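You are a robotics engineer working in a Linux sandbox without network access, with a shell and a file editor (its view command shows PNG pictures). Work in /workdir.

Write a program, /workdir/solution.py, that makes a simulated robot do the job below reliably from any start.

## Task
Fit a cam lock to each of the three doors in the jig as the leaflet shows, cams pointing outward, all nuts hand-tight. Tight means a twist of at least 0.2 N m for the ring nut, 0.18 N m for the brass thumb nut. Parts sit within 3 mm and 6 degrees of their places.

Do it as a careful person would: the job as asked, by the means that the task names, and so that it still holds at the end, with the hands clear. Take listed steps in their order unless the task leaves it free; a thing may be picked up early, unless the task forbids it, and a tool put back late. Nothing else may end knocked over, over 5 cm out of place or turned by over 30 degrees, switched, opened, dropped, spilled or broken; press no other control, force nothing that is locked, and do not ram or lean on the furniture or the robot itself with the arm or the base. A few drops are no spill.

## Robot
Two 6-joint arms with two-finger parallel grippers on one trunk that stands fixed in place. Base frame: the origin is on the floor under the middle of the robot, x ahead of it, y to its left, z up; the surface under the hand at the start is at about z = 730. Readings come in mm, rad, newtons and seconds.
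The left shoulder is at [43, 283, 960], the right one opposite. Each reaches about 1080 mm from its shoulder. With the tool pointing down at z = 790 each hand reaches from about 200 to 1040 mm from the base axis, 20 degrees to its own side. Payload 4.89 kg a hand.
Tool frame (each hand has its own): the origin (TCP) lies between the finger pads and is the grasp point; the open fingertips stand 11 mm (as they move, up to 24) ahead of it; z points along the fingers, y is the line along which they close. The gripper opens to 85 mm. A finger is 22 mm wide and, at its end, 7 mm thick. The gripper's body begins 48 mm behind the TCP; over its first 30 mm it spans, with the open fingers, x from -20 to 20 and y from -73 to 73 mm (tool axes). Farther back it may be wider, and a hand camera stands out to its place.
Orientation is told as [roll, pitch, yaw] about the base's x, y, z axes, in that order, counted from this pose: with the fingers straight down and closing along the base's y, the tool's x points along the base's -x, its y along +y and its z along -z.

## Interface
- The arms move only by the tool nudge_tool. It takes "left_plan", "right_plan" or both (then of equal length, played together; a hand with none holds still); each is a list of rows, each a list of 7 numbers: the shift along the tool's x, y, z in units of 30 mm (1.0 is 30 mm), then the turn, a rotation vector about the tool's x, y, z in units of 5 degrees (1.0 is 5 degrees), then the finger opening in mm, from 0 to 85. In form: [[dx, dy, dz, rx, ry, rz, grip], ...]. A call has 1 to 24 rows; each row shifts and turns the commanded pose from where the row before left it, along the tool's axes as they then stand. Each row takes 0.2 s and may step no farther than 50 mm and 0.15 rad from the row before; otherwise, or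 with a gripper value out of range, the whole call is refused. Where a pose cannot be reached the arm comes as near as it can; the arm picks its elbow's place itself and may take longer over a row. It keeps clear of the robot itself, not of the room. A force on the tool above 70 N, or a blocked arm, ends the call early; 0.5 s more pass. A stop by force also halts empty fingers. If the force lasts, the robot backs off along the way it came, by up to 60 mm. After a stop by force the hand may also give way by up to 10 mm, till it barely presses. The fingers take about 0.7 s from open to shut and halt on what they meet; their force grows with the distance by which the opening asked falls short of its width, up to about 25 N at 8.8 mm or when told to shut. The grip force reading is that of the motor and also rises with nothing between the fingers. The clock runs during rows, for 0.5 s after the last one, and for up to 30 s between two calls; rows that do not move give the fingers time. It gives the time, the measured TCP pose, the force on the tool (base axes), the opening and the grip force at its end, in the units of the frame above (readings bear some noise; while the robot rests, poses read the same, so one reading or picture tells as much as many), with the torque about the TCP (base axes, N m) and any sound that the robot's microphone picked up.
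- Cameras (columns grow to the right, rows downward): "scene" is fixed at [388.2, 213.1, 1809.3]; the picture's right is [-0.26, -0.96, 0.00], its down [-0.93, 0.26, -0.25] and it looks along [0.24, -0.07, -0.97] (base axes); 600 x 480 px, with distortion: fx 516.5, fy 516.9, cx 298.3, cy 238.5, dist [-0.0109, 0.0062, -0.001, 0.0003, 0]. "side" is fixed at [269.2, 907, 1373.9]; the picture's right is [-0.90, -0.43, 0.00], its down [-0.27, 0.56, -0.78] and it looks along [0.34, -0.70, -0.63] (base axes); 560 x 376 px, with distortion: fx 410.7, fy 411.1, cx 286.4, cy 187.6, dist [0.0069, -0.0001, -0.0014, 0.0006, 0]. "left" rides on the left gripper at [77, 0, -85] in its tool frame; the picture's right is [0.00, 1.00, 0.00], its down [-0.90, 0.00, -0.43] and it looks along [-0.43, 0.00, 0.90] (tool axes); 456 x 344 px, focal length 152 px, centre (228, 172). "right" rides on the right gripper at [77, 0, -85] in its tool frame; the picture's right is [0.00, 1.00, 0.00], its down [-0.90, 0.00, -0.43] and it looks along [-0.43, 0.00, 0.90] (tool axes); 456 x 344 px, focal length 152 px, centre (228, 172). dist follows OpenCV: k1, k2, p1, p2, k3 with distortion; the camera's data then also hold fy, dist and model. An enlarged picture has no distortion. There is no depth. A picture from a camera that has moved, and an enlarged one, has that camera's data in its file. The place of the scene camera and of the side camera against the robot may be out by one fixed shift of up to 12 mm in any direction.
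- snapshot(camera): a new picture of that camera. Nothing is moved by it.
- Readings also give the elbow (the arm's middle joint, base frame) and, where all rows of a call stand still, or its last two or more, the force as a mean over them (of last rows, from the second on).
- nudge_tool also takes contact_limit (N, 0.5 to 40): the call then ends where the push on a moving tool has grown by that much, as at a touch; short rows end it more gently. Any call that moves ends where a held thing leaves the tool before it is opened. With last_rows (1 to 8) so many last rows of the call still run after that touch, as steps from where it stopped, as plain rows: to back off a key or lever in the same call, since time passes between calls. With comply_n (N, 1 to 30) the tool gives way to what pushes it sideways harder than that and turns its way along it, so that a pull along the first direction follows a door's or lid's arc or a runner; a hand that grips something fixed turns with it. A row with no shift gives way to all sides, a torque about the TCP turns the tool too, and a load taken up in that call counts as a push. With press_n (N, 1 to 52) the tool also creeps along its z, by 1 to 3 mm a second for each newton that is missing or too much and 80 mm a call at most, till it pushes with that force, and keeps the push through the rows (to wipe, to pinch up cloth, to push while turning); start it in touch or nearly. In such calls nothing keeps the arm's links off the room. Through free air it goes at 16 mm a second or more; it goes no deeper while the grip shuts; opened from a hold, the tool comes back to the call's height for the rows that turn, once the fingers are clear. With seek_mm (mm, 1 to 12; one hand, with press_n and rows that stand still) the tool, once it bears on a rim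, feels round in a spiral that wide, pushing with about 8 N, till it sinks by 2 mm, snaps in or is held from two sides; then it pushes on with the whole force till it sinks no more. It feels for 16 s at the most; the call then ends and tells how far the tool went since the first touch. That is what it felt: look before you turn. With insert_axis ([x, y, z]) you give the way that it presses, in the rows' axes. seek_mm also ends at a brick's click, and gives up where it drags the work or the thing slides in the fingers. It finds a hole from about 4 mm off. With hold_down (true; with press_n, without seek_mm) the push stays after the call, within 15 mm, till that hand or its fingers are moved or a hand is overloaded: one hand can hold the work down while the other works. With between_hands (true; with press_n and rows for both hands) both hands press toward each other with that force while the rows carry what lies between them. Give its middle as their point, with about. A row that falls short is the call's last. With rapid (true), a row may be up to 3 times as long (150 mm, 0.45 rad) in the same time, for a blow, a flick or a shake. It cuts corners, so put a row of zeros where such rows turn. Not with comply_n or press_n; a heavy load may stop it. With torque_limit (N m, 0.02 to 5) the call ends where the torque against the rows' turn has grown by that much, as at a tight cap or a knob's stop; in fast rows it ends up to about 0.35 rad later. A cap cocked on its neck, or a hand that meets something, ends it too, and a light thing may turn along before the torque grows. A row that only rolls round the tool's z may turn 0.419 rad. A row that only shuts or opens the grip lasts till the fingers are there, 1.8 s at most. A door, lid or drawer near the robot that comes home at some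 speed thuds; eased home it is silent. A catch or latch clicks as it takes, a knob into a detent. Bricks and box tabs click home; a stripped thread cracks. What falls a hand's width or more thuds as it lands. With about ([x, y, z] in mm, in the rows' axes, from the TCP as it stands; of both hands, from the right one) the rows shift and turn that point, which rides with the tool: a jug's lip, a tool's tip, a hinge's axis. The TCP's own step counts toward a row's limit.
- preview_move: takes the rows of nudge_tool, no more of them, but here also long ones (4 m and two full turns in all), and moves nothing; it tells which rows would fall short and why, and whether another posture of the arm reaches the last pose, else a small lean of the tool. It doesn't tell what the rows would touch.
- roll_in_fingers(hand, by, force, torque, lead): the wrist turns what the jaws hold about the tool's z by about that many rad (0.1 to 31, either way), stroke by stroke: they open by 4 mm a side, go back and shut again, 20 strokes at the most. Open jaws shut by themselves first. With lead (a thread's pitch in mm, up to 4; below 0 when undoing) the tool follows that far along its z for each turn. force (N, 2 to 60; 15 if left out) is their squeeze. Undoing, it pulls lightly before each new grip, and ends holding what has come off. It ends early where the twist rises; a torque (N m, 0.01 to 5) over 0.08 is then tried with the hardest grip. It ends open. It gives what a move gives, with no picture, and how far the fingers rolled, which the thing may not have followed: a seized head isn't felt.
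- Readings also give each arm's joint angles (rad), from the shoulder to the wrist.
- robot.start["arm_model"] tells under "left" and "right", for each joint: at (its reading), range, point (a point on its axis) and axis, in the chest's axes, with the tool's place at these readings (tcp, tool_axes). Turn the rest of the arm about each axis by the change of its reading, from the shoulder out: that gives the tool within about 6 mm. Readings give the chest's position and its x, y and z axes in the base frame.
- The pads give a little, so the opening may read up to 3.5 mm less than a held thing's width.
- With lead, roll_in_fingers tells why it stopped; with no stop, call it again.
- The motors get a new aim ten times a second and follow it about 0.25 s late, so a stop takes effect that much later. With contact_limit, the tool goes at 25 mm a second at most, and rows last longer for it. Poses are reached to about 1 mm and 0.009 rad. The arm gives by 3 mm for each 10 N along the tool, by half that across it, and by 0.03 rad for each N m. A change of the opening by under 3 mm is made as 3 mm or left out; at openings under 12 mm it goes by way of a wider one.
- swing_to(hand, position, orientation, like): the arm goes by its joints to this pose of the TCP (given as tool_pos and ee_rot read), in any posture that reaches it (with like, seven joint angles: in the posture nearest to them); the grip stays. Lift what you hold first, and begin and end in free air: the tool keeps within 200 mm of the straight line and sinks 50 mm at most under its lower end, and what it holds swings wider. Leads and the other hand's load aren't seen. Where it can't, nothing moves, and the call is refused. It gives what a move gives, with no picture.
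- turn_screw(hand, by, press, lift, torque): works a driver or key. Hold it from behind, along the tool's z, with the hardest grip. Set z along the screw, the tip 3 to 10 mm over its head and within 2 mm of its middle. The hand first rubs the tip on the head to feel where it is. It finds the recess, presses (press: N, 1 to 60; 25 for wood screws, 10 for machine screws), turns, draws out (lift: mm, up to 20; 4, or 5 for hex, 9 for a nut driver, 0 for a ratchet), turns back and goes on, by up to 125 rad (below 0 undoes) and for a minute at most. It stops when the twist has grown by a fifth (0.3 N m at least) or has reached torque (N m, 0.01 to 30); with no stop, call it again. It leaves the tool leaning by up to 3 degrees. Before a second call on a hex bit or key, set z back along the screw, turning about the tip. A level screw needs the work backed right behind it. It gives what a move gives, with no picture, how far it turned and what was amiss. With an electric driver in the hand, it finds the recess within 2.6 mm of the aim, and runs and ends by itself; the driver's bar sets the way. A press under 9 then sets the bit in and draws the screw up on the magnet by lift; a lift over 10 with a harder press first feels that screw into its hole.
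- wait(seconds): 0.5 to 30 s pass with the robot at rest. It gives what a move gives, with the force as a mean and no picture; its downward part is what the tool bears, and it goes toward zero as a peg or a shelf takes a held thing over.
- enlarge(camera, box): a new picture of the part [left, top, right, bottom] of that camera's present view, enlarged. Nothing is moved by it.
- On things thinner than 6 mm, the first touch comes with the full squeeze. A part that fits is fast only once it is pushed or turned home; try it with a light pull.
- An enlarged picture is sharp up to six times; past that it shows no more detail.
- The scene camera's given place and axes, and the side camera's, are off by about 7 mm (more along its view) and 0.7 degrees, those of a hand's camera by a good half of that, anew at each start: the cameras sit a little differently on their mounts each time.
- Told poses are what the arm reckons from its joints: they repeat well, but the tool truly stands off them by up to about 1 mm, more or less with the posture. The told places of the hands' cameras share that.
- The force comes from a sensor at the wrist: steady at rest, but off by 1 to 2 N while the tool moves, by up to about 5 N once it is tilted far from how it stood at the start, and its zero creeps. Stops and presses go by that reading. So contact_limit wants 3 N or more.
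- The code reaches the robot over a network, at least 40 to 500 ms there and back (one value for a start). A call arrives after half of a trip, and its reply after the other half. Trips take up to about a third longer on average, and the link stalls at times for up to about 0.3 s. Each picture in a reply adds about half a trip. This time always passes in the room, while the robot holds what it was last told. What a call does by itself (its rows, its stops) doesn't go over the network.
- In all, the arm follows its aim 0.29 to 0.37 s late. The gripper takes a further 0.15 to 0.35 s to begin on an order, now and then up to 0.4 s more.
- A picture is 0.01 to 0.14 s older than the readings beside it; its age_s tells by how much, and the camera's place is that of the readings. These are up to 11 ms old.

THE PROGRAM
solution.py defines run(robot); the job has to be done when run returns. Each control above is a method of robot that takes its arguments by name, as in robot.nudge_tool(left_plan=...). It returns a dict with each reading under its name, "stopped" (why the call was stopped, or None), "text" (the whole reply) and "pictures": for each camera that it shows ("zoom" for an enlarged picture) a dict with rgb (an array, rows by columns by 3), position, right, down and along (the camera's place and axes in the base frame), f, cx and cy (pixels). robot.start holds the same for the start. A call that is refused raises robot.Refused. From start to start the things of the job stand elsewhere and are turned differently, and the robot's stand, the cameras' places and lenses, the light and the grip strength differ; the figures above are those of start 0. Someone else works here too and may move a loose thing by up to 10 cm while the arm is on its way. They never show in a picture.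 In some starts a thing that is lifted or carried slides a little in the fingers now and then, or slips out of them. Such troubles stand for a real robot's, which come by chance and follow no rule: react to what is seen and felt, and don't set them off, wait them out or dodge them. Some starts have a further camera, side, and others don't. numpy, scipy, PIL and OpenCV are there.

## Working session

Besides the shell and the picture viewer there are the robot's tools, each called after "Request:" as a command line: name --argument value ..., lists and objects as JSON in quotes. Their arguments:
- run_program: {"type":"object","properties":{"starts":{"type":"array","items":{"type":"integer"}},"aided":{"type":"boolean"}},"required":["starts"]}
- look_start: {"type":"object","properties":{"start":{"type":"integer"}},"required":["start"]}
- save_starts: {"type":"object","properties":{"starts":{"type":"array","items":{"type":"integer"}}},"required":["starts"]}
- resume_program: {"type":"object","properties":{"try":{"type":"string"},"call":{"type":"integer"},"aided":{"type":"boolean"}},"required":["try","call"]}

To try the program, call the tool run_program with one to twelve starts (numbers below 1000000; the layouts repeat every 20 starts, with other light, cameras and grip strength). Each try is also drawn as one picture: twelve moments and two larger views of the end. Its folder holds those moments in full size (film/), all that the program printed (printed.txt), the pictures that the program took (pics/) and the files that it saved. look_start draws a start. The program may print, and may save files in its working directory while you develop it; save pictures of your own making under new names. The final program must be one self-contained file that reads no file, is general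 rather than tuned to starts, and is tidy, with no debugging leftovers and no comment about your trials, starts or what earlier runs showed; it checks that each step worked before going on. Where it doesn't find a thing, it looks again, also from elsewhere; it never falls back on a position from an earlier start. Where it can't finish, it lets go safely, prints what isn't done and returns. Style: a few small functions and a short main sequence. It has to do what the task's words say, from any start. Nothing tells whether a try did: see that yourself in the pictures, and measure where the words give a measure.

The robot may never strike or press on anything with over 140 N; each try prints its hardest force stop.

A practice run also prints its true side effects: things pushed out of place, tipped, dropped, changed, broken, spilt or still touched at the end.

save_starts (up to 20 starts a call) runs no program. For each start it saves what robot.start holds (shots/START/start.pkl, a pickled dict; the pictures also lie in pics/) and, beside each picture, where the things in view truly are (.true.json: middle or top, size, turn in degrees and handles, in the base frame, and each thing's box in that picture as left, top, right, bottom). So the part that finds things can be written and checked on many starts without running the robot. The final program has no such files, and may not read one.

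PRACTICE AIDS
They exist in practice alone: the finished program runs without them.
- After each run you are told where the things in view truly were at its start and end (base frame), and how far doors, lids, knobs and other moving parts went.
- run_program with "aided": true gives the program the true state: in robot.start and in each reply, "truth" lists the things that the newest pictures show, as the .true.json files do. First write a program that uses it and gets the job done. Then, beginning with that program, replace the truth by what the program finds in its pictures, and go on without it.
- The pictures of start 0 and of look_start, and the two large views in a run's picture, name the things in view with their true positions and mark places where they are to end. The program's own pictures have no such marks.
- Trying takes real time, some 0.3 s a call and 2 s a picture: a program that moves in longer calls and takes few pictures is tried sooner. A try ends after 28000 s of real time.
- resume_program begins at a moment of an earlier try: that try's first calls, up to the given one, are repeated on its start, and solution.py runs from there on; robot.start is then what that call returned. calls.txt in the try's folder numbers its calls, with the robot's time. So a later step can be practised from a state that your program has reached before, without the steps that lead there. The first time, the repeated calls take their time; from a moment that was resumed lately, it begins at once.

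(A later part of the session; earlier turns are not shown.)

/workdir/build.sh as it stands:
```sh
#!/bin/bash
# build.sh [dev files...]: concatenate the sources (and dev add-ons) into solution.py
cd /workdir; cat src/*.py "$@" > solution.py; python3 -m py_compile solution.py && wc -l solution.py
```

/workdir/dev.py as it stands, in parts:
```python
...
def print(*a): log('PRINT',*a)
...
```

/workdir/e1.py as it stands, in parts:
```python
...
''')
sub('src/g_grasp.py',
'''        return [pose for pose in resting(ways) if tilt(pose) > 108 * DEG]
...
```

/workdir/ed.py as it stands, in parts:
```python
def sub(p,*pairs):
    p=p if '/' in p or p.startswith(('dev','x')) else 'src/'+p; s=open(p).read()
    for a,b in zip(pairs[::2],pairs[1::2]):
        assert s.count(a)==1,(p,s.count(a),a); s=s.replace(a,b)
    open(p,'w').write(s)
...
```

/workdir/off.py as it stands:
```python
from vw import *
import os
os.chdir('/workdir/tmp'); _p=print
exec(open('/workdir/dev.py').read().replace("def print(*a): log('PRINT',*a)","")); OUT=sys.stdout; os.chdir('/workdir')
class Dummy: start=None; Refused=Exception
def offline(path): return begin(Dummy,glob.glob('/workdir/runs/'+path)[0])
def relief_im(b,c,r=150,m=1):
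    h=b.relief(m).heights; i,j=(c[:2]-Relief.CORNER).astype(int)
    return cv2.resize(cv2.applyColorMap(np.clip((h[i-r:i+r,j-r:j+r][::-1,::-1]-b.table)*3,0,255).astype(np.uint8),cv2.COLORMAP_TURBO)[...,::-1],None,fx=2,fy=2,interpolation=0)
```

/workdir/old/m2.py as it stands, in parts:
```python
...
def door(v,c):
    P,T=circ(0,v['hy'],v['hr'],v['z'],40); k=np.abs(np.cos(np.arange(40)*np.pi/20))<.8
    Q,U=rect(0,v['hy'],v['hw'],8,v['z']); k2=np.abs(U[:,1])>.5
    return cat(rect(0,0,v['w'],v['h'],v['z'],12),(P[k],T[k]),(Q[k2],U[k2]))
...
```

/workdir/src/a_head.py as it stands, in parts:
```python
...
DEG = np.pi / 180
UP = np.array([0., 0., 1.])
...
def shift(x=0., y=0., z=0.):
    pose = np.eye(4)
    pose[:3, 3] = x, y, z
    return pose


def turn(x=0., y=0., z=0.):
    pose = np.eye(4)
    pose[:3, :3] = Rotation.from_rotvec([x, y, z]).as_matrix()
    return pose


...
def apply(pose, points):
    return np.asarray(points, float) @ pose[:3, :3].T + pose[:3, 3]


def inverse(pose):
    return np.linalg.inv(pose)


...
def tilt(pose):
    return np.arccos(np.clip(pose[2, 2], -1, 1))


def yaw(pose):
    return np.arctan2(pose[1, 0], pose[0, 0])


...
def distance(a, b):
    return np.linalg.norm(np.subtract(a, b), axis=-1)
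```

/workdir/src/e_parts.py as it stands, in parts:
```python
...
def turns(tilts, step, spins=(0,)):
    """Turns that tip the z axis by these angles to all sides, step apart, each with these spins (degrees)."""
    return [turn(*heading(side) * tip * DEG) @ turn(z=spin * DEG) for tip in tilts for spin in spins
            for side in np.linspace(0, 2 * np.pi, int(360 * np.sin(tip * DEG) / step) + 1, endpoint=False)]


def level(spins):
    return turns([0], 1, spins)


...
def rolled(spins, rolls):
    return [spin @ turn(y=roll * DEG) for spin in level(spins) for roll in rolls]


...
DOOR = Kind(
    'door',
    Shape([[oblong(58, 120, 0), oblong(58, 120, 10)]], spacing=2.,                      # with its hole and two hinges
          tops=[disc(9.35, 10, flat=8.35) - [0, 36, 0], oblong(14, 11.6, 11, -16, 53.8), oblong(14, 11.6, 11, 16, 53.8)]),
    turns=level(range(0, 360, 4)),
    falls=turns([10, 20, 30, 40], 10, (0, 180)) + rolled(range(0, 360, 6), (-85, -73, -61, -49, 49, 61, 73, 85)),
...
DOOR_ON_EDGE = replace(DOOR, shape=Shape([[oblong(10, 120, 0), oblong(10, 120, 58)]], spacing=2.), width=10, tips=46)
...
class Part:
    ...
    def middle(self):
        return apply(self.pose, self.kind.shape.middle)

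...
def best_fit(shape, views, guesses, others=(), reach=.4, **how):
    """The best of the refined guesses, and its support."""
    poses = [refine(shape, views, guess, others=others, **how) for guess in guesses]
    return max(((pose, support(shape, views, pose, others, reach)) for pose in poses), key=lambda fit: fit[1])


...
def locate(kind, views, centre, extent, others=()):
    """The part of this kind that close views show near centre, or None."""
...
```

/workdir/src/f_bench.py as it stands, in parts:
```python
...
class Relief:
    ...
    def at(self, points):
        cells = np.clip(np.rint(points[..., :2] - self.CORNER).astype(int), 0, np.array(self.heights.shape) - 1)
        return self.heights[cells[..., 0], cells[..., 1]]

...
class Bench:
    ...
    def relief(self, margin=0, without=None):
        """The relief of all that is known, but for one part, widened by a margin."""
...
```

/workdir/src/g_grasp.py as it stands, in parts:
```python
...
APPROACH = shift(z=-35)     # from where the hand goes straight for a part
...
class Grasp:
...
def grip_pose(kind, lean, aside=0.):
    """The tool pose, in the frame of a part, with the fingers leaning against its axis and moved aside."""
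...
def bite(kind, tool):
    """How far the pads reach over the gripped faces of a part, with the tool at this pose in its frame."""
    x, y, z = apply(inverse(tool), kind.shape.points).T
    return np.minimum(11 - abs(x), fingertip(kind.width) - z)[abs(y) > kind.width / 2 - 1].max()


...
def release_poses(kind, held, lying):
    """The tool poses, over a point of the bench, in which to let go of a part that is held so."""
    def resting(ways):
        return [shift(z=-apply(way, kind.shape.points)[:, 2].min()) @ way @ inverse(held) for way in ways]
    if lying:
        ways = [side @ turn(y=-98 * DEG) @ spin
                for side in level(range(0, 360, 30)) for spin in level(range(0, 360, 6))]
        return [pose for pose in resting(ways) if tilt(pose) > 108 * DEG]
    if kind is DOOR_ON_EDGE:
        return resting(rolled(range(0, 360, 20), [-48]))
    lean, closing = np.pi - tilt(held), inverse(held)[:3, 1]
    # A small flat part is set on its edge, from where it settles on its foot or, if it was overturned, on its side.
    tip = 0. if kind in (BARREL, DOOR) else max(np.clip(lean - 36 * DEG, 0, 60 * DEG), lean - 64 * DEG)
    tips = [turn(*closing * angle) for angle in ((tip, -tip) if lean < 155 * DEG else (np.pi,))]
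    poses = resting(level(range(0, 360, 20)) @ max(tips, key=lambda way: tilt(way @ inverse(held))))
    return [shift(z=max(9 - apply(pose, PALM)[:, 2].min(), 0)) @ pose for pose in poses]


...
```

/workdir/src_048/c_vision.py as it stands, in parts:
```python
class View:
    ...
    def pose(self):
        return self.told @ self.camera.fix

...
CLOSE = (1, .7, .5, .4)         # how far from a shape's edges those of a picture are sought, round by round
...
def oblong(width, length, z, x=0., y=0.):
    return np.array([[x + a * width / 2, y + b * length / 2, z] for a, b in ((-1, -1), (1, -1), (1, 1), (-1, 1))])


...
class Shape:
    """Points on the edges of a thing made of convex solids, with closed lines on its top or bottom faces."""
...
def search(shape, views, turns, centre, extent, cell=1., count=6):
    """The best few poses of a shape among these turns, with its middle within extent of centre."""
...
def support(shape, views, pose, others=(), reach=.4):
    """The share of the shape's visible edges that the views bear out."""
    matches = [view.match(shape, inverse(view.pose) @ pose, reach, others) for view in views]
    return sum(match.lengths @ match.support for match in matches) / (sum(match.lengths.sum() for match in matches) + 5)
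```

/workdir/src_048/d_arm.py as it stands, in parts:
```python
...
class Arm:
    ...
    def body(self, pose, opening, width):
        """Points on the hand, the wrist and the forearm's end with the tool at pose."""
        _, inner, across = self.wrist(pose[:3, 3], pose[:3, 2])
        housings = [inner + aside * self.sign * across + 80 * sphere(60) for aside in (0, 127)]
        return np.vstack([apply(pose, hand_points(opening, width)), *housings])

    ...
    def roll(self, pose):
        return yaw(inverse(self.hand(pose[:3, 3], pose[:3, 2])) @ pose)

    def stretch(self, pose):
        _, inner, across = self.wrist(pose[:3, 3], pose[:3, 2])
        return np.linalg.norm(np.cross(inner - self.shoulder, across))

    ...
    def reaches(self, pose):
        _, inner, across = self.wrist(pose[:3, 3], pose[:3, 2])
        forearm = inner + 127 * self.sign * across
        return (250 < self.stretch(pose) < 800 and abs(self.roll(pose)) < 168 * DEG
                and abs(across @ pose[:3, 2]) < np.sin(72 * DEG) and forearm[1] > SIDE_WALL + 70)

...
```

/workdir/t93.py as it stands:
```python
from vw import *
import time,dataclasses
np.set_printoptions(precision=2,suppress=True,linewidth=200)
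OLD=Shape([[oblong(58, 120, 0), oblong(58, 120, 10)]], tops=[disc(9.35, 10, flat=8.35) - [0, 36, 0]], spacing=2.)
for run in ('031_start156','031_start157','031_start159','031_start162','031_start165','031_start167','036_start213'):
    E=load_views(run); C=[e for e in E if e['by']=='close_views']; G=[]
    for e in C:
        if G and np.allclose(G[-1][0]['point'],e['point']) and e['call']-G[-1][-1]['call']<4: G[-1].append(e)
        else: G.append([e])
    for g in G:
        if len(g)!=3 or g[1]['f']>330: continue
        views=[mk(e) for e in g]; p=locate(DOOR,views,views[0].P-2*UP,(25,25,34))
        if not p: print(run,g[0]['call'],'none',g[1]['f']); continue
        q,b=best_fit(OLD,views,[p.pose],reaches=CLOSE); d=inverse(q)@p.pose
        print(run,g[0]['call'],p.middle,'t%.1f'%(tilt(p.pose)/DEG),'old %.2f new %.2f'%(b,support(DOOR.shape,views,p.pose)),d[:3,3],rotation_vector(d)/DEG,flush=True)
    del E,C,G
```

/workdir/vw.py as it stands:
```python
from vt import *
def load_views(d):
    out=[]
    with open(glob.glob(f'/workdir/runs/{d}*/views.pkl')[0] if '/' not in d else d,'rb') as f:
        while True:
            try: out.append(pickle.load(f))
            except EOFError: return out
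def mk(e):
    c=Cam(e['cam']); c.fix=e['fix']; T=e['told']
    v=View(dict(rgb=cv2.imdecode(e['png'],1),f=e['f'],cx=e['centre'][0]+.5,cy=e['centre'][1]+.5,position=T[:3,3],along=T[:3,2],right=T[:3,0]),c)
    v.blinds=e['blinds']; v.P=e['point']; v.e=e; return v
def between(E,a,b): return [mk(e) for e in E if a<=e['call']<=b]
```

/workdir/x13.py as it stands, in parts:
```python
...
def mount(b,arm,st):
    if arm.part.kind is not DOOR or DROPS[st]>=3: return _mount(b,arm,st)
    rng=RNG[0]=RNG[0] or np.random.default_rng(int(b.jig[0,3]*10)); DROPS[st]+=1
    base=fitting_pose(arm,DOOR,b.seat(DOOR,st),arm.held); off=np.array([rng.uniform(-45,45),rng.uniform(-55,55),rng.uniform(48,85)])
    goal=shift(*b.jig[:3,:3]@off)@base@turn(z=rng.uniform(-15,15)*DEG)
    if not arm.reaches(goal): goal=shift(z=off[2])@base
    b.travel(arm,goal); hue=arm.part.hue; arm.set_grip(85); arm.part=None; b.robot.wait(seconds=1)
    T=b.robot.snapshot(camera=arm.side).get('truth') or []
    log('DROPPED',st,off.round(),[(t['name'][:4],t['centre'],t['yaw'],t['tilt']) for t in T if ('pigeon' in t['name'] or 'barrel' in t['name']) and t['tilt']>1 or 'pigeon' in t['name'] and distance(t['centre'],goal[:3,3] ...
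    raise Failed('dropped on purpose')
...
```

```bash
cd /workdir && cat tmp/t93.txt | tail -3; pgrep -f t93; cat > t94.py <<'E'
from off import *
b=offline('053_start255/state_64.pkl'); door=[p for p in b.loose if p.kind is DOOR and p.middle[1]<300][0]
door.pose=shift(486.1,269.6,729.5)@turn(z=-160.2*DEG); print(b.table)
arm=b.arms[1]
for spin in level([0,180]):
    tool=door.pose@spin@grip_pose(DOOR,0); print('reach',arm.reaches(tool),arm.reaches(tool@APPROACH),arm.roll(tool)/DEG,arm.stretch(tool),bite(DOOR,spin@grip_pose(DOOR,0)))
    R=b.relief(1,without=door); P=arm.body(tool,65,58); c=P[:,2]-R.at(P); print(c.min(),P[c.argmin()],apply(inverse(tool),P[c.argmin()]))
cv2.imwrite('tmp/m.png',relief_im(b,door.middle)[...,::-1])
E
OMP_NUM_THREADS=1 python t94.py
```

```text
729.6906946906353
reach True True -112.08390103717024 333.4001326376909 8.0
-13.6944580078125 [520.99 270.47 731.5 ] [ 11.   -33.12  19.48]
reach True True 67.91609896282976 333.4001326376909 8.0
-13.6944580078125 [520.99 270.47 731.5 ] [-11.    33.12  19.48]
```

```bash
cd /workdir && cat > e4.py <<'E'
from ed import *
sub('src/g_grasp.py',
'''    if kind is DOOR_ON_EDGE:
        return resting(rolled(range(0, 360, 20), [-48]))
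''','''    if kind is DOOR_ON_EDGE:
        return resting(level(range(0, 360, 20)) @ shift(x=29) @ turn(y=-48 * DEG))
''')
E
python e4.py; python - <<'E'
from vw import *
E=load_views('053_start255'); print([(e['call'],round(e['f'])) for e in E if e['by']=='close_views'][:9])
E=load_views('031_start156'); print(collections.Counter(e['by'] for e in E)); print([(e['call'],round(e['f'])) for e in E if e['by']=='close_views'][:90])
E
```

```text
[(66, 441), (68, 486), (70, 440), (83, 437), (85, 486), (87, 437), (91, 446), (93, 495), (95, 444)]
Counter({'close_views': 138, 'calibrate': 22, 'pick_up': 18, 'check_hold': 15, 'barrel_error': 9, 'scan': 6, 'find_doors': 3, 'get_bearings': 1, 'find_jig': 1, 'calibrate_scene': 1, 'survey': 1, 'find_mat': 1})
[(66, 699), (68, 799), (70, 699), (77, 535), (79, 535), (91, 728), (93, 828), (95, 732), (98, 702), (100, 807), (102, 699), (116, 702), (118, 795), (120, 699), (131, 541), (133, 539), (145, 728), (147, 828), (149, 728), (153, 690), (155, 799), (157, 702), (171, 699), (173, 807), (175, 702), (189, 699), (191, 807), (193, 709), (201, 535), (203, 535), (215, 728), (217, 833), (219, 732), (222, 427), (224, 476), (226, 424), (234, 535), (236, 539), (248, 435), (250, 477), (252, 432), (255, 424), (257, 472), (259, 423), (268, 539), (270, 535), (282, 430), (284, 483), (286, 430), (289, 426), (291, 472), (293, 424), (299, 535), (301, 535), (313, 434), (315, 480), (317, 430), (320, 838), (322, 904), (324, 833), (334, 904), (336, 904), (400, 880), (402, 915), (404, 880), (407, 833), (409, 915), (411, 833), (418, 904), (420, 915), (483, 880), (485, 904), (487, 889), (490, 833), (492, 915), (494, 846), (501, 915), (503, 904), (564, 874), (566, 915), (568, 880), (571, 681), (573, 781), (575, 681), (582, 904), (584, 915), (591, 710), (593,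 795), (595, 699), (598, 681)]
```

```bash
cd /workdir && sed -i "s/g\[1\]\['f'\]>330/g[1]['f']>520/" t93.py && (OMP_NUM_THREADS=1 python t93.py > tmp/t93.txt 2>&1 &) ; sed -i "s/DROPS\[st\]>=3/DROPS[st]>=2/" x13.py; ./build.sh dev.py x13.py; sleep 200; cat tmp/t93.txt | cut -c1-150 | awk 'NR%2==0' | head -40
```

```text
1812 solution.py
031_start156 248 [646.89 199.82 754.97] t0.3 old 0.53 new 0.55 [-0.    0.02  0.04] [ 0.07 -0.13  0.01]
031_start156 282 [560.49 150.44 754.64] t0.1 old 0.56 new 0.57 [0.01 0.02 0.07] [ 0.13  0.07 -0.01]
031_start156 313 [474.37 100.05 754.91] t0.1 old 0.59 new 0.60 [ 0.   -0.    0.02] [ 0.04  0.03 -0.01]
031_start157 370 [709.55 163.88 755.31] t0.4 old 0.59 new 0.60 [0.02 0.01 0.12] [ 0.23 -0.21 -0.04]
031_start157 405 [609.69 166.23 755.06] t0.9 old 0.56 new 0.57 [-0.    0.02  0.06] [ 0.1  -0.11  0.  ]
031_start157 438 [509.26 169.12 754.88] t0.3 old 0.54 new 0.56 [0.   0.01 0.06] [ 0.13  0.09 -0.02]
031_start159 325 [717.6  259.55 754.9 ] t0.8 old 0.49 new 0.51 [-0.03  0.02  0.1 ] [0.17 0.03 0.05]
031_start159 360 [716.49 160.39 754.79] t0.4 old 0.56 new 0.57 [0.   0.   0.05] [ 0.12 -0.04  0.01]
031_start159 391 [716.84  60.57 755.01] t0.3 old 0.57 new 0.59 [-0.02 -0.    0.08] [0.15 0.1  0.03]
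031_start162 232 [666.58 310.37 754.79] t0.2 old 0.48 new 0.51 [-0.    0.01  0.04] [ 0.09  0.1  -0.01]
031_start162 263 [667.   209.93 754.68] t0.1 old 0.52 new 0.54 [0.   0.02 0.04] [ 0.06  0.03 -0.01]
031_start162 295 [667.16 110.11 754.96] t0.1 old 0.52 new 0.55 [-0.01  0.01  0.05] [ 0.1  -0.01  0.01]
031_start165 196 [729.56 170.94 755.17] t0.6 old 0.58 new 0.59 [ 0.01 -0.02  0.01] [ 0.05  0.11 -0.02]
031_start165 228 [629.93 169.84 754.85] t0.3 old 0.58 new 0.59 [0.01 0.02 0.04] [ 0.11  0.04 -0.02]
031_start165 260 [530.3  167.97 754.81] t0.2 old 0.56 new 0.58 [ 0.01 -0.01  0.02] [ 0.11  0.03 -0.02]
031_start167 250 [715.8  309.56 754.71] t0.5 old 0.57 new 0.58 [-0.03  0.02  0.07] [ 0.12 -0.09  0.06]
031_start167 285 [716.13 209.82 754.9 ] t0.6 old 0.59 new 0.60 [-0.01  0.01  0.02] [ 0.03 -0.21  0.02]
031_start167 319 [716.56 110.2  754.63] t0.6 old 0.62 new 0.63 [-0.    0.    0.02] [ 0.03 -0.1   0.02]
```

Request:
run_program --starts '[255,246,241,250]' --aided true

```text
start 255: the program ran to its end; ended at 1321 s after 830 calls; force stops 0; side effects: none; picture: runs/054_start255/film.png
truly, at the start (base frame, mm): door jig middle [617.0, 160.0, 742.0], turned -90.0 degrees; lock barrel middle [664.0, -20.0, 739.0], turned -174.0 degrees; red pigeonhole door middle [629.0, 490.0, 752.0], turned -100.0 degrees; lock cam middle [647.0, -80.0, 749.0], turned -93.0 degrees; lock barrel middle [704.0, -145.0, 760.0], turned -93.0 degrees; yellow pigeonhole door middle [614.0, 404.0, 752.0], turned -100.0 degrees; lock cam middle [643.0, -142.0, 749.0], turned -93.0 degrees; lock barrel middle [703.0, -222.0, 760.0], turned -57.0 degrees; blue pigeonhole door middle [643.0, 577.0, 752.0], turned -100.0 degrees; lock cam middle [640.0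, -204.0, 749.0], turned -93.0 degrees; ring nut middle [578.0, -76.0, 742.0], turned -93.0 degrees; brass thumb nut middle [523.0, -73.0, 744.0], turned -93.0 degrees; ring nut middle [568.0, -178.0, 742.0], turned -117.0 degrees; brass thumb nut middle [508.0, 3.0, 736.0], turned 37.0 degrees; ring nut middle [484.0, -121.0, 740.0], turned 147.0 degrees; brass thumb nut middle [583.0, -222.0, 744.0], turned 175.0 degrees
truly, at the end (base frame, mm): door jig middle [617.0, 160.0, 742.0], turned -90.0 degrees; lock barrel middle [581.0, 59.0, 768.0], turned 90.0 degrees; red pigeonhole door middle [617.0, 260.0, 756.0], turned -90.0 degrees; lock cam middle [624.0, -117.0, 742.0], turned -90.0 degrees; lock barrel middle [581.0, 159.0, 768.0], turned 82.0 degrees; yellow pigeonhole door middle [617.0, 160.0, 756.0], turned -90.0 degrees; lock cam middle [631.0, -179.0, 742.0], turned -94.0 degrees; lock barrel middle [581.0, 260.0, 768.0], turned -90.0 degrees; blue pigeonhole door middle [617.0, 59.0, 755.0], turned 90.0 degrees; lock cam middle [625.0, -224.0, 749.0], turned -89.0 degrees; ring nut middle [553.0, -102.0, 742.0], turned -89.0 degrees; brass thumb nut middle [498.0, -103.0, 744.0], turned -89.0 degrees; ring nut middle [551.0, -204.0, 742.0], turned -112.0 degrees; brass thumb nut middle [508.0, 3.0, 736.0], turned 37.0 degrees; ring nut middle [459.0, -143.0, 739.0], turned 119.0 degrees; brass thumb nut middle [569.0, -248.0, 744.0], turned 179.0 degrees

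start 246: the program ran to its end; ended at 1698 s after 1256 calls; force stops 0; side effects: none; picture: runs/054_start246/film.png
truly, at the start (base frame, mm): door jig middle [565.0, 201.0, 742.0], turned 166.0 degrees; lock barrel middle [508.0, -62.0, 760.0], turned 113.0 degrees; red pigeonhole door middle [622.0, 498.0, 752.0], turned -81.0 degrees; lock cam middle [646.0, -68.0, 749.0], turned -90.0 degrees; lock barrel middle [528.0, 13.0, 739.0], turned 176.0 degrees; yellow pigeonhole door middle [636.0, 411.0, 752.0], turned -81.0 degrees; lock cam middle [646.0, -130.0, 749.0], turned -90.0 degrees; lock barrel middle [768.0, -178.0, 738.0], turned -5.0 degrees; blue pigeonhole door middle [607.0, 584.0, 752.0], turned -81.0 degrees; lock cam middle [646.0, -192.0, 749.0], turned -90.0 degrees; ring nut middle [577.0, -68.0, 742.0], turned -90.0 degrees; brass thumb nut middle [504.0, -14.0, 736.0], turned 52.0 degrees; ring nut middle [577.0, -130.0, 742.0], turned -90.0 degrees; brass thumb nut middle [520.0, -116.0, 744.0], turned 84.0 degrees; ring nut middle [675.0, -228.0, 742.0], turned -89.0 degrees; brass thumb nut middle [582.0, -236.0, 741.0], turned -103.0 degrees
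truly, at the end (base frame, mm): door jig middle [565.0, 201.0, 742.0], turned 166.0 degrees; lock barrel middle [671.0, 211.0, 768.0], turned 163.0 degrees; red pigeonhole door middle [663.0, 176.0, 755.0], turned -14.0 degrees; lock cam middle [646.0, -68.0, 749.0], turned -90.0 degrees; lock barrel middle [574.0, 236.0, 768.0], turned -14.0 degrees; yellow pigeonhole door middle [565.0, 201.0, 756.0], turned 165.0 degrees; lock cam middle [646.0, -130.0, 749.0], turned -90.0 degrees; lock barrel middle [477.0, 262.0, 768.0], turned -14.0 degrees; blue pigeonhole door middle [497.0, 219.0, 766.0], turned 158.0 degrees; lock cam middle [646.0, -192.0, 749.0], turned -90.0 degrees; ring nut middle [577.0, -68.0, 742.0], turned -90.0 degrees; brass thumb nut middle [504.0, -14.0, 736.0], turned 52.0 degrees; ring nut middle [577.0, -130.0, 742.0], turned -90.0 degrees; brass thumb nut middle [520.0, -116.0, 744.0], turned 83.0 degrees; ring nut middle [675.0, -228.0, 742.0], turned -90.0 degrees; brass thumb nut middle [582.0, -236.0, 741.0], turned -103.0 degrees

start 241: the program ran to its end; ended at 910 s after 547 calls; force stops 0; side effects: none; picture: runs/054_start241/film.png
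truly, at the start (base frame, mm): door jig middle [629.0, 195.0, 742.0], turned -178.0 degrees; lock barrel middle [757.0, -68.0, 760.0], turned -90.0 degrees; red pigeonhole door middle [646.0, 497.0, 752.0], turned -94.0 degrees; lock cam middle [696.0, -68.0, 749.0], turned -90.0 degrees; lock barrel middle [745.0, -122.0, 760.0], turned 95.0 degrees; yellow pigeonhole door middle [641.0, 409.0, 752.0], turned -94.0 degrees; lock cam middle [696.0, -130.0, 749.0], turned -90.0 degrees; lock barrel middle [817.0, -250.0, 739.0], turned -132.0 degrees; blue pigeonhole door middle [652.0, 585.0, 752.0], turned -94.0 degrees; lock cam middle [696.0, -192.0, 749.0], turned -90.0 degrees; ring nut middle [647.0, -24.0, 740.0], turned 6.0 degrees; brass thumb nut middle [704.0, -21.0, 738.0], turned -32.0 degrees; ring nut middle [627.0, -130.0, 742.0], turned -90.0 degrees; brass thumb nut middle [563.0, -154.0, 744.0], turned 88.0 degrees; ring nut middle [617.0, -234.0, 741.0], turned -58.0 degrees; brass thumb nut middle [534.0, -204.0, 740.0], turned 79.0 degrees
truly, at the end (base frame, mm): door jig middle [629.0, 195.0, 742.0], turned -178.0 degrees; lock barrel middle [727.0, 234.0, 768.0], turned -2.0 degrees; red pigeonhole door middle [728.0, 198.0, 756.0], turned -179.0 degrees; lock cam middle [696.0, -68.0, 749.0], turned -90.0 degrees; lock barrel middle [629.0, 231.0, 768.0], turned -178.0 degrees; yellow pigeonhole door middle [630.0, 195.0, 756.0], turned -179.0 degrees; lock cam middle [696.0, -130.0, 749.0], turned -90.0 degrees; lock barrel middle [529.0, 229.0, 768.0], turned 1.0 degrees; blue pigeonhole door middle [529.0, 192.0, 756.0], turned -178.0 degrees; lock cam middle [696.0, -192.0, 749.0], turned -90.0 degrees; ring nut middle [647.0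, -24.0, 740.0], turned 6.0 degrees; brass thumb nut middle [704.0, -21.0, 738.0], turned -32.0 degrees; ring nut middle [627.0, -130.0, 742.0], turned -90.0 degrees; brass thumb nut middle [563.0, -154.0, 744.0], turned 88.0 degrees; ring nut middle [617.0, -234.0, 741.0], turned -58.0 degrees; brass thumb nut middle [534.0, -204.0, 740.0], turned 79.0 degrees

start 250: the program ran to its end; ended at 1246 s after 811 calls; force stops 0; side effects: none; picture: runs/054_start250/film.png
truly, at the start (base frame, mm): door jig middle [717.0, 60.0, 742.0], turned -90.0 degrees; lock barrel middle [754.0, -101.0, 751.0], turned -105.0 degrees; red pigeonhole door middle [738.0, 394.0, 752.0], turned -86.0 degrees; lock cam middle [746.0, -168.0, 749.0], turned -90.0 degrees; lock barrel middle [812.0, -199.0, 760.0], turned 83.0 degrees; yellow pigeonhole door middle [744.0, 306.0, 752.0], turned -86.0 degrees; lock cam middle [746.0, -230.0, 749.0], turned -90.0 degrees; lock barrel middle [834.0, -92.0, 739.0], turned 172.0 degrees; blue pigeonhole door middle [731.0, 482.0, 752.0], turned -86.0 degrees; lock cam middle [746.0, -292.0, 749.0], turned -90.0 degrees; ring nut middle [687.0, -149.0, 742.0], turned 35.0 degrees; brass thumb nut middle [603.0, -179.0, 744.0], turned 126.0 degrees; ring nut middle [687.0, -222.0, 742.0], turned -178.0 degrees; brass thumb nut middle [638.0, -238.0, 744.0], turned -49.0 degrees; ring nut middle [799.0, -335.0, 741.0], turned -7.0 degrees; brass thumb nut middle [650.0, -335.0, 741.0], turned 122.0 degrees
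truly, at the end (base frame, mm): door jig middle [717.0, 60.0, 742.0], turned -90.0 degrees; lock barrel middle [681.0, 61.0, 768.0], turned 91.0 degrees; red pigeonhole door middle [717.0, 160.0, 756.0], turned -90.0 degrees; lock cam middle [746.0, -168.0, 749.0], turned -90.0 degrees; lock barrel middle [681.0, 161.0, 768.0], turned 84.0 degrees; yellow pigeonhole door middle [717.0, 61.0, 756.0], turned -90.0 degrees; lock cam middle [746.0, -230.0, 749.0], turned -90.0 degrees; lock barrel middle [682.0, -39.0, 768.0], turned 90.0 degrees; blue pigeonhole door middle [852.0, -145.0, 742.0], turned -128.0 degrees; lock cam middle [746.0, -292.0, 749.0], turned -90.0 degrees; ring nut middle [687.0, -149.0, 742.0], turned 35.0 degrees; brass thumb nut middle [603.0, -179.0, 744.0], turned 126.0 degrees; ring nut middle [687.0, -222.0, 742.0], turned -178.0 degrees; brass thumb nut middle [638.0, -238.0, 744.0], turned -49.0 degrees; ring nut middle [799.0, -335.0, 740.0], turned -7.0 degrees; brass thumb nut middle [650.0, -335.0, 741.0], turned 122.0 degrees
```

```bash
cd /workdir; for s in 255 246 241 250; do echo "== $s"; grep -E "DROPPED|PRINT|DONE door|locate door|picked.*w10|put down door|shoved|Failed" runs/054_start$s/out.txt | cut -c1-190 | grep -v "on purpose" | awk '{k=$3 $4 $5 $6 $7 $8 $9; print}' > tmp/o_$s.txt; wc -l tmp/o_$s.txt; grep -E "DROPPED|PRINT|DONE door|picked.*w10|shoved|Failed" tmp/o_$s.txt; done
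```

```text
== 255
42 tmp/o_255.txt
153 258 PRINT Trying again: the right arm was stopped in row 3 (right hand): the held thing left the tool.
291 477 PRINT Trying again: the lock barrel has slid in the fingers.
327 540 PRINT Trying again: the left arm was stopped in row 8 (left hand): the held thing left the tool.
429 692 DROPPED 0 [-21.  12.  84.] [('red ', [630.0, 289.0, 761.0], -109.0, 0)]
467 747 DROPPED 0 [-0. 44. 52.] [('red ', [660.0, 259.0, 760.0], -82.0, 3)]
520 821 DONE door 0 door z756 y0 barrel z768 y0
537 850 DROPPED 1 [ 30. -37.  78.] [('yell', [589.0, 120.0, 760.0], -64.0, 3)]
569 901 shoved door [680.1 103.5 759.8] t3.8 y-64.0 | true d[-97.1  11.5   0.2] y-53.0 t4
575 907 PRINT Trying again: the door is not where it was seen.
612 964 DROPPED 1 [-6. 43. 57.] [('yell', [657.0, 165.0, 760.0], -78.0, 4)]
666 1044 DONE door 1 barrel z768 y-8 door z756 y0
684 1076 DROPPED 2 [ 8. 15. 64.] [('blue', [650.0, 57.0, 759.0], -94.0, 3)]
720 1130 DROPPED 2 [42. 46. 60.] [('blue', [664.0, -40.0, 742.0], 94.0, 166)]
754 1187 shoved door [688.5 -35.7 742.5] t14.6 y-85.8 | true d[ 1.5  7.7 -2.5] y95.0 t172
768 1217 shoved door [669.2 -40.9 740.6] t8.4 y-84.9 | true d[ 34.8 -63.1   1.4] y-167.0 t180
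774 1223 PRINT Trying again: the door is not where it was seen.
829 1314 DONE door 2 barrel z768 y0 door z755 y-180 t179
== 246
71 tmp/o_246.txt
238 411 DROPPED 0 [-30.  29.  65.] [('red ', [685.0, 139.0, 765.0], 166.0, 10)]
279 468 DROPPED 0 [ 19. -45.  78.] [('red ', [633.0, 240.0, 759.0], -27.0, 180)]
318 523 shoved door [622.6 208.9 758.2] t0.5 y153.2 | true d[ 2.4 -3.9 -0.2] y-21.0 t178
368 605 DONE door 0 barrel z768 y-3 door z755 y179 t179
383 632 DROPPED 1 [-43.  55.  68.] [('red ', [663.0, 176.0, 755.0], -14.0, 179), ('yell', [592.0, 136.0, 761.0], 169.0, 12)]
421 689 shoved door [562.5 118.5 758.6] t12.3 y169.1 | true d[ 20.5 -10.5  -4.6] y-155.0 t17
453 745 DROPPED 1 [-10. -20.  54.] [('red ', [663.0, 176.0, 755.0], -14.0, 179), ('yell', [601.0, 220.0, 769.0], 150.0, 29)]
489 800 shoved door [602.8 195.6 770.2] t29.1 y150.3 | true d[ 60.2 -19.6 -15.2] y-14.0 t179
495 807 PRINT Trying again: the door is not where it was seen.
534 857 PRINT Trying again: the lock barrel is not as it was put.
593 923 PRINT Trying again: the lock barrel is not where it was seen.
742 1146 DONE door 1 barrel z768 y0 door z756 y-1
760 1178 DROPPED 2 [-24.   4.  70.] [('red ', [663.0, 176.0, 755.0], -14.0, 179), ('yell', [565.0, 201.0, 756.0], 165.0, 0), ('blue', [497.0, 219.0, 766.0], 158.0, 22)]
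806 1227 PRINT Trying again: the door is not where it was seen.
851 1274 PRINT Trying again: the door is not where it was seen.
896 1321 PRINT Trying again: the door is not where it was seen.
941 1368 PRINT Trying again: the door is not where it was seen.
986 1415 PRINT Trying again: the door is not where it was seen.
1031 1462 PRINT Trying again: the door is not where it was seen.
1076 1509 PRINT Trying again: the door is not where it was seen.
1121 1556 PRINT Trying again: the door is not where it was seen.
1166 1603 PRINT Trying again: the door is not where it was seen.
1211 1650 PRINT Trying again: the door is not where it was seen.
    raise Failed(f'the {part.kind.name} is not where it was seen')
<run_path>.Failed: the door is not where it was seen
== 241
29 tmp/o_241.txt
237 410 DROPPED 0 [ 3.  4. 73.] [('red ', [720.0, 200.0, 760.0], 169.0, 3)]
274 468 DROPPED 0 [31. 10. 76.] [('red ', [694.0, 186.0, 761.0], -165.0, 2)]
325 542 DONE door 0 barrel z768 y-4 door z756 y-1
343 576 DROPPED 1 [-41.  31.  82.] [('red ', [728.0, 198.0, 756.0], -179.0, 0), ('yell', [669.0, 166.0, 763.0], 172.0, 4)]
376 626 DROPPED 1 [14. 51. 72.] [('yell', [619.0, 145.0, 760.0], 178.0, 4)]
428 706 DONE door 1 barrel z768 y-1 door z756 y0
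443 736 DROPPED 2 [-19.  28.  52.] [('yell', [629.0, 195.0, 756.0], -178.0, 0), ('blue', [547.0, 158.0, 760.0], -178.0, 4)]
475 784 DROPPED 2 [-35.  17.  81.] [('yell', [630.0, 195.0, 756.0], -179.0, 0), ('blue', [565.0, 173.0, 759.0], 179.0, 3)]
510 848 shoved door [565.6  37.2 757.9] t3.6 y178.6 | true d[  0.4  17.8 -21.9] y-179.0 t0
545 901 DONE door 2 barrel z768 y-1 door z756 y0
== 250
63 tmp/o_250.txt
277 464 DROPPED 0 [-18. -20.  62.] [('red ', [682.0, 203.0, 759.0], -97.0, 13)]
313 520 shoved door [602.8 230.7 758.7] t13.5 y-97.6 | true d[ 12.2  29.3 -12.7] y-116.0 t12
327 542 DROPPED 0 [ 31. -26.  57.] [('red ', [683.0, 124.0, 760.0], -91.0, 8), ('lock', [680.0, 163.0, 769.0], 90.0, 5)]
363 598 shoved door [585.1  87.4 759.5] t8.4 y-91.5 | true d[  1.9  33.6 -12.5] y-94.0 t10
369 604 PRINT Trying again: the door is not where it was seen.
423 682 DONE door 0 door z756 y0 barrel z768 y-6
441 710 DROPPED 1 [31. 51. 82.] [('yell', [769.0, 30.0, 761.0], -95.0, 0)]
477 761 DROPPED 1 [-38.  15.  54.] [('red ', [717.0, 160.0, 756.0], -90.0, 0), ('yell', [729.0, 102.0, 762.0], -90.0, 7)]
529 834 DONE door 1 barrel z768 y1 door z756 y0
544 860 DROPPED 2 [34. -6. 60.] [('blue', [708.0, -106.0, 753.0], -104.0, 13)]
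575 916 shoved door [762.9 -96.1 751.7] t13.3 y-103.6 | true d[ 89.1 -48.9  -9.7] y-128.0 t5
581 921 PRINT Trying again: the door is not where it was seen.
604 951 PRINT Trying again: there is no way to grip the door.
627 983 PRINT Trying again: there is no way to grip the door.
650 1016 PRINT Trying again: there is no way to grip the door.
673 1048 PRINT Trying again: there is no way to grip the door.
696 1082 PRINT Trying again: there is no way to grip the door.
719 1114 PRINT Trying again: there is no way to grip the door.
742 1147 PRINT Trying again: there is no way to grip the door.
765 1180 PRINT Trying again: there is no way to grip the door.
788 1212 PRINT Trying again: there is no way to grip the door.
    raise Failed(f'there is no way to grip the {kind.name}')
<run_path>.Failed: there is no way to grip the door
```

```bash
cd /workdir && sed -n 40,91p src/a_head.py | grep -n -A8 "def frame"; grep -E "^(7[6-9][0-9]|8[0-5][0-9]) " runs/054_start246/out.txt | cut -c1-200; cat > t95.py <<'E'
from vw import *
import time,dataclasses
np.set_printoptions(precision=2,suppress=True,linewidth=200)
H=Shape([],tops=[oblong(14, 11.6, 11, x, 53.8) for x in (-16,16)])
def groups(run):
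    G=[]
    for e in load_views(run):
        if e['by']!='close_views': continue
        if G and np.allclose(G[-1][0]['point'],e['point']) and e['call']-G[-1][-1]['call']<4: G[-1].append(e)
        else: G.append([e])
    return [g for g in G if len(g)==3 and g[1]['f']<520]
if __name__=='__main__':
  for run in sys.argv[1:]:
    for g in groups(run):
        if g[0]['call']>860: break
        views=[mk(e) for e in g]; p=locate(DOOR,views,views[0].P-2*UP,(25,25,34))
        T=[t for e in g for t in (e['truth'] or []) if 'pigeon' in t['name']]; t=min(T,key=lambda t:distance(t['centre'],views[0].P)) if T else None
        tt=t and (np.array(t['centre'])-views[0].P,t['tilt'])
        if not p: print(run,g[0]['call'],'none',tt); continue
        print(run,g[0]['call'],'t%.0f'%(tilt(p.pose)/DEG),'door %.2f hinge %.2f'%(support(DOOR.shape,views,p.pose),support(H,views,p.pose)),np.array([support(H,[v],p.pose) for v in views]),'true t',t and t['tilt'],t and round(distance(t['centre'],p.middle)),flush=True)
E
(OMP_NUM_THREADS=1 python t95.py 054_start255 054_start250 > tmp/a.txt &) ; OMP_NUM_THREADS=1 python t95.py 054_start246; sleep 20; grep -v none tmp/a.txt | awk '{print $2,$3,$5,$7,$(NF-1),$NF}' | tr '\n' ';'
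```

```text
5:def frame(origin, z, x):
6-    """The pose at origin with this z axis and its x axis as near to x as it can be."""
7-    z = unit(z)
8-    y = unit(np.cross(z, x))
9-    pose = np.eye(4)
10-    pose[:3] = np.c_[np.cross(y, z), y, z, origin]
11-    return pose
12-
13-
760 1178 DROPPED 2 [-24.   4.  70.] [('red ', [663.0, 176.0, 755.0], -14.0, 179), ('yell', [565.0, 201.0, 756.0], 165.0, 0), ('blue', [497.0, 219.0, 766.0], 158.0, 22)]
760 1178 PRINT Trying again: dropped on purpose.
768 1186 locate door NONE [0.33]
800 1220 survey 10 missing [] bad ['door [509.2 204.2 750.4] t0.3 y165.7 | true d[-12.2  14.8  15.6] y158.0 t22']
800 1220 ===== door 2 None
806 1227 locate door NONE [0.31]
806 1227 PRINT Trying again: the door is not where it was seen.
814 1237 locate door NONE [0.32]
845 1267 survey 10 missing [] bad ['door [509.2 203.8 750.4] t0.2 y165.6 | true d[-12.2  15.2  15.6] y158.0 t22']
845 1267 ===== door 2 None
851 1274 locate door NONE [0.26]
851 1274 PRINT Trying again: the door is not where it was seen.
859 1284 locate door NONE [0.29]
054_start246 224 t0 door 0.67 hinge 0.69 [0.7  0.61 0.67] true t 0 2
054_start246 242 none (array([ 22.01, -37.39,   4.1 ]), 10)
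054_start246 263 t10 door 0.69 hinge 0.68 [0.66 0.65 0.65] true t 10 2
054_start246 283 none (array([-29.99,  63.61,  -1.9 ]), 180)
054_start246 304 t0 door 0.63 hinge 0.17 [0.21 0.2  0.08] true t 180 1
054_start246 320 t2 door 0.60 hinge 0.19 [0.21 0.23 0.13] true t 178 1
054_start246 335 t1 door 0.55 hinge 0.16 [0.18 0.05 0.22] true t 179 1
054_start246 363 t1 door 0.49 hinge 0.17 [0.17 0.13 0.18] true t 179 2
054_start246 370 t0 door 0.67 hinge 0.67 [0.66 0.64 0.65] true t 0 2
054_start246 387 none (array([ 25.88, -65.22,   0.12]), 12)
054_start246 407 t12 door 0.71 hinge 0.65 [0.59 0.66 0.63] true t 12 3
054_start246 423 t16 door 0.69 hinge 0.68 [0.68 0.67 0.62] true t 17 2
054_start246 441 t0 door 0.63 hinge 0.62 [0.56 0.61 0.63] true t 0 3
054_start246 457 none (array([34.88, 18.78,  8.12]), 29)
054_start246 477 t29 door 0.59 hinge 0.56 [0.62 0.52 0.48] true t 29 1
054_start246 491 none (array([ 60.16, -19.59, -15.18]), 179)
054_start246 499 none (array([47.88, 75.78, -2.88]), 21)
054_start246 518 t21 door 0.71 hinge 0.62 [0.5  0.65 0.66] true t 21 2
054_start246 712 t1 door 0.70 hinge 0.64 [0.65 0.6  0.62] true t 0 2
054_start246 737 t0 door 0.57 hinge 0.57 [0.51 0.56 0.58] true t 0 2
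054_start246 744 t0 door 0.71 hinge 0.68 [0.66 0.64 0.68] true t 0 2
054_start246 764 t22 door 0.39 hinge 0.24 [0.27 0.22 0.2 ] true t 22 10
054_start246 802 none (array([-12.19,  14.79,  15.62]), 22)
054_start246 810 t22 door 0.67 hinge 0.58 [0.53 0.51 0.62] true t 22 2
054_start246 847 none (array([-12.2 ,  15.25,  15.62]), 22)
054_start246 855 t22 door 0.67 hinge 0.60 [0.58 0.56 0.6 ] true t 22 1
413 t0 0.72 0.71 0 2;433 t0 0.66 0.67 0 2;451 t1 0.64 0.69 0 1;489 t3 0.64 0.66 3 2;515 t0 0.57 0.67 0 2;522 t0 0.72 0.69 0 2;558 t4 0.64 0.66 3 1;596 t4 0.68 0.68 4 1;633 t4 0.73 0.66 4 2;661 t0 0.58 0.64 0 2;668 t0 0.68 0.69 0 1;688 t3 0.62 0.65 3 1;704 t3 0.63 0.64 3 1;740 t15 0.59 0.24 166 1;756 t8 0.57 0.25 172 1;797 t0 0.64 0.23 180 1;824 t1 0.53 0.26 179 1;265 t0 0.61 0.67 0 1;298 t14 0.62 0.63 13 1;315 t12 0.67 0.65 12 1;348 t8 0.58 0.65 8 1;390 t10 0.64 0.64 10 1;418 t1 0.52 0.66 0 1;425 t0 0.65 0.67 0 0;461 t0 0.63 0.63 0 1;
```

```bash
cd /workdir && cat > t96.py <<'E'
from t95 import *
G=[g for g in groups('054_start246') if g[0]['call'] in (802,847,892)]; ims=[]
for g in G:
    views=[mk(e) for e in g]; c=views[0].P-2*UP; ext=(25,25,34)
    gs=search(DOOR.shape,views,DOOR.turns,c,ext,2.,8); print([(round(yaw(x)/DEG),(x[:3,3]-c).round().tolist()) for x in gs])
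    for name,F in (('now',DOOR.falls),('spins',turns([10,20,30,40],10,(-8,0,8,172,180,188)))):
        t=time.time(); fs=search(DOOR.shape,views,turn(z=yaw(gs[0]))@F,c,ext,2.,3)
        print('  ',name,[(round(tilt(x)/DEG),round(yaw(x)/DEG),round(best_fit(DOOR.shape,views,[x],reaches=(4,3,*CLOSE))[1],2),round(best_fit(DOOR.shape,views,[x],reaches=(7,6,5,4,3,2,*CLOSE))[1],2)) for x in fs],round(time.time()-t,1))
    ims+=[cv2.resize(v.rgb,(380,287)) for v in views]
cv2.imwrite('tmp/m.png',np.hstack(ims[:3])[...,::-1])
E
OMP_NUM_THREADS=1 python t96.py
```

```text
[(160, [-15.0, 9.0, 12.0]), (152, [-11.0, 21.0, 14.0]), (-16, [-1.0, -7.0, -8.0]), (-108, [5.0, -25.0, 20.0]), (-12, [1.0, -7.0, -14.0]), (164, [7.0, 25.0, -8.0]), (-104, [9.0, -25.0, 14.0]), (80, [13.0, -25.0, 6.0])]
   now [(10, 160, np.float64(0.2), np.float64(0.67)), (10, -20, np.float64(0.3), np.float64(0.37)), (20, 161, np.float64(0.15), np.float64(0.18))] 1.6
   spins [(10, 160, np.float64(0.2), np.float64(0.67)), (10, 152, np.float64(0.23), np.float64(0.67)), (10, -20, np.float64(0.3), np.float64(0.37))] 1.1
[(160, [-15.0, 9.0, 12.0]), (152, [-11.0, 21.0, 12.0]), (-16, [-1.0, -5.0, -8.0]), (164, [-15.0, 11.0, 4.0]), (-108, [3.0, -25.0, 22.0]), (80, [15.0, -25.0, 2.0]), (168, [-5.0, 17.0, 16.0]), (76, [-7.0, -23.0, 2.0])]
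   now [(10, 160, np.float64(0.16), np.float64(0.67)), (10, 160, np.float64(0.18), np.float64(0.27)), (20, 158, np.float64(0.2), np.float64(0.25))] 1.5
   spins [(10, 160, np.float64(0.16), np.float64(0.67)), (10, 152, np.float64(0.24), np.float64(0.67)), (10, 160, np.float64(0.18), np.float64(0.27))] 1.1
[(160, [-15.0, 9.0, 12.0]), (152, [-11.0, 21.0, 14.0]), (-12, [1.0, -7.0, -12.0]), (-108, [5.0, -25.0, 20.0]), (164, [-15.0, 9.0, 2.0]), (80, [15.0, -25.0, 4.0]), (168, [-5.0, 17.0, 16.0]), (76, [-7.0, -23.0, 2.0])]
   now [(10, 160, np.float64(0.2), np.float64(0.68)), (10, 160, np.float64(0.21), np.float64(0.27)), (30, 156, np.float64(0.26), np.float64(0.34))] 1.6
   spins [(10, 160, np.float64(0.2), np.float64(0.68)), (10, 152, np.float64(0.24), np.float64(0.68)), (10, 160, np.float64(0.21), np.float64(0.27))] 1.1
```

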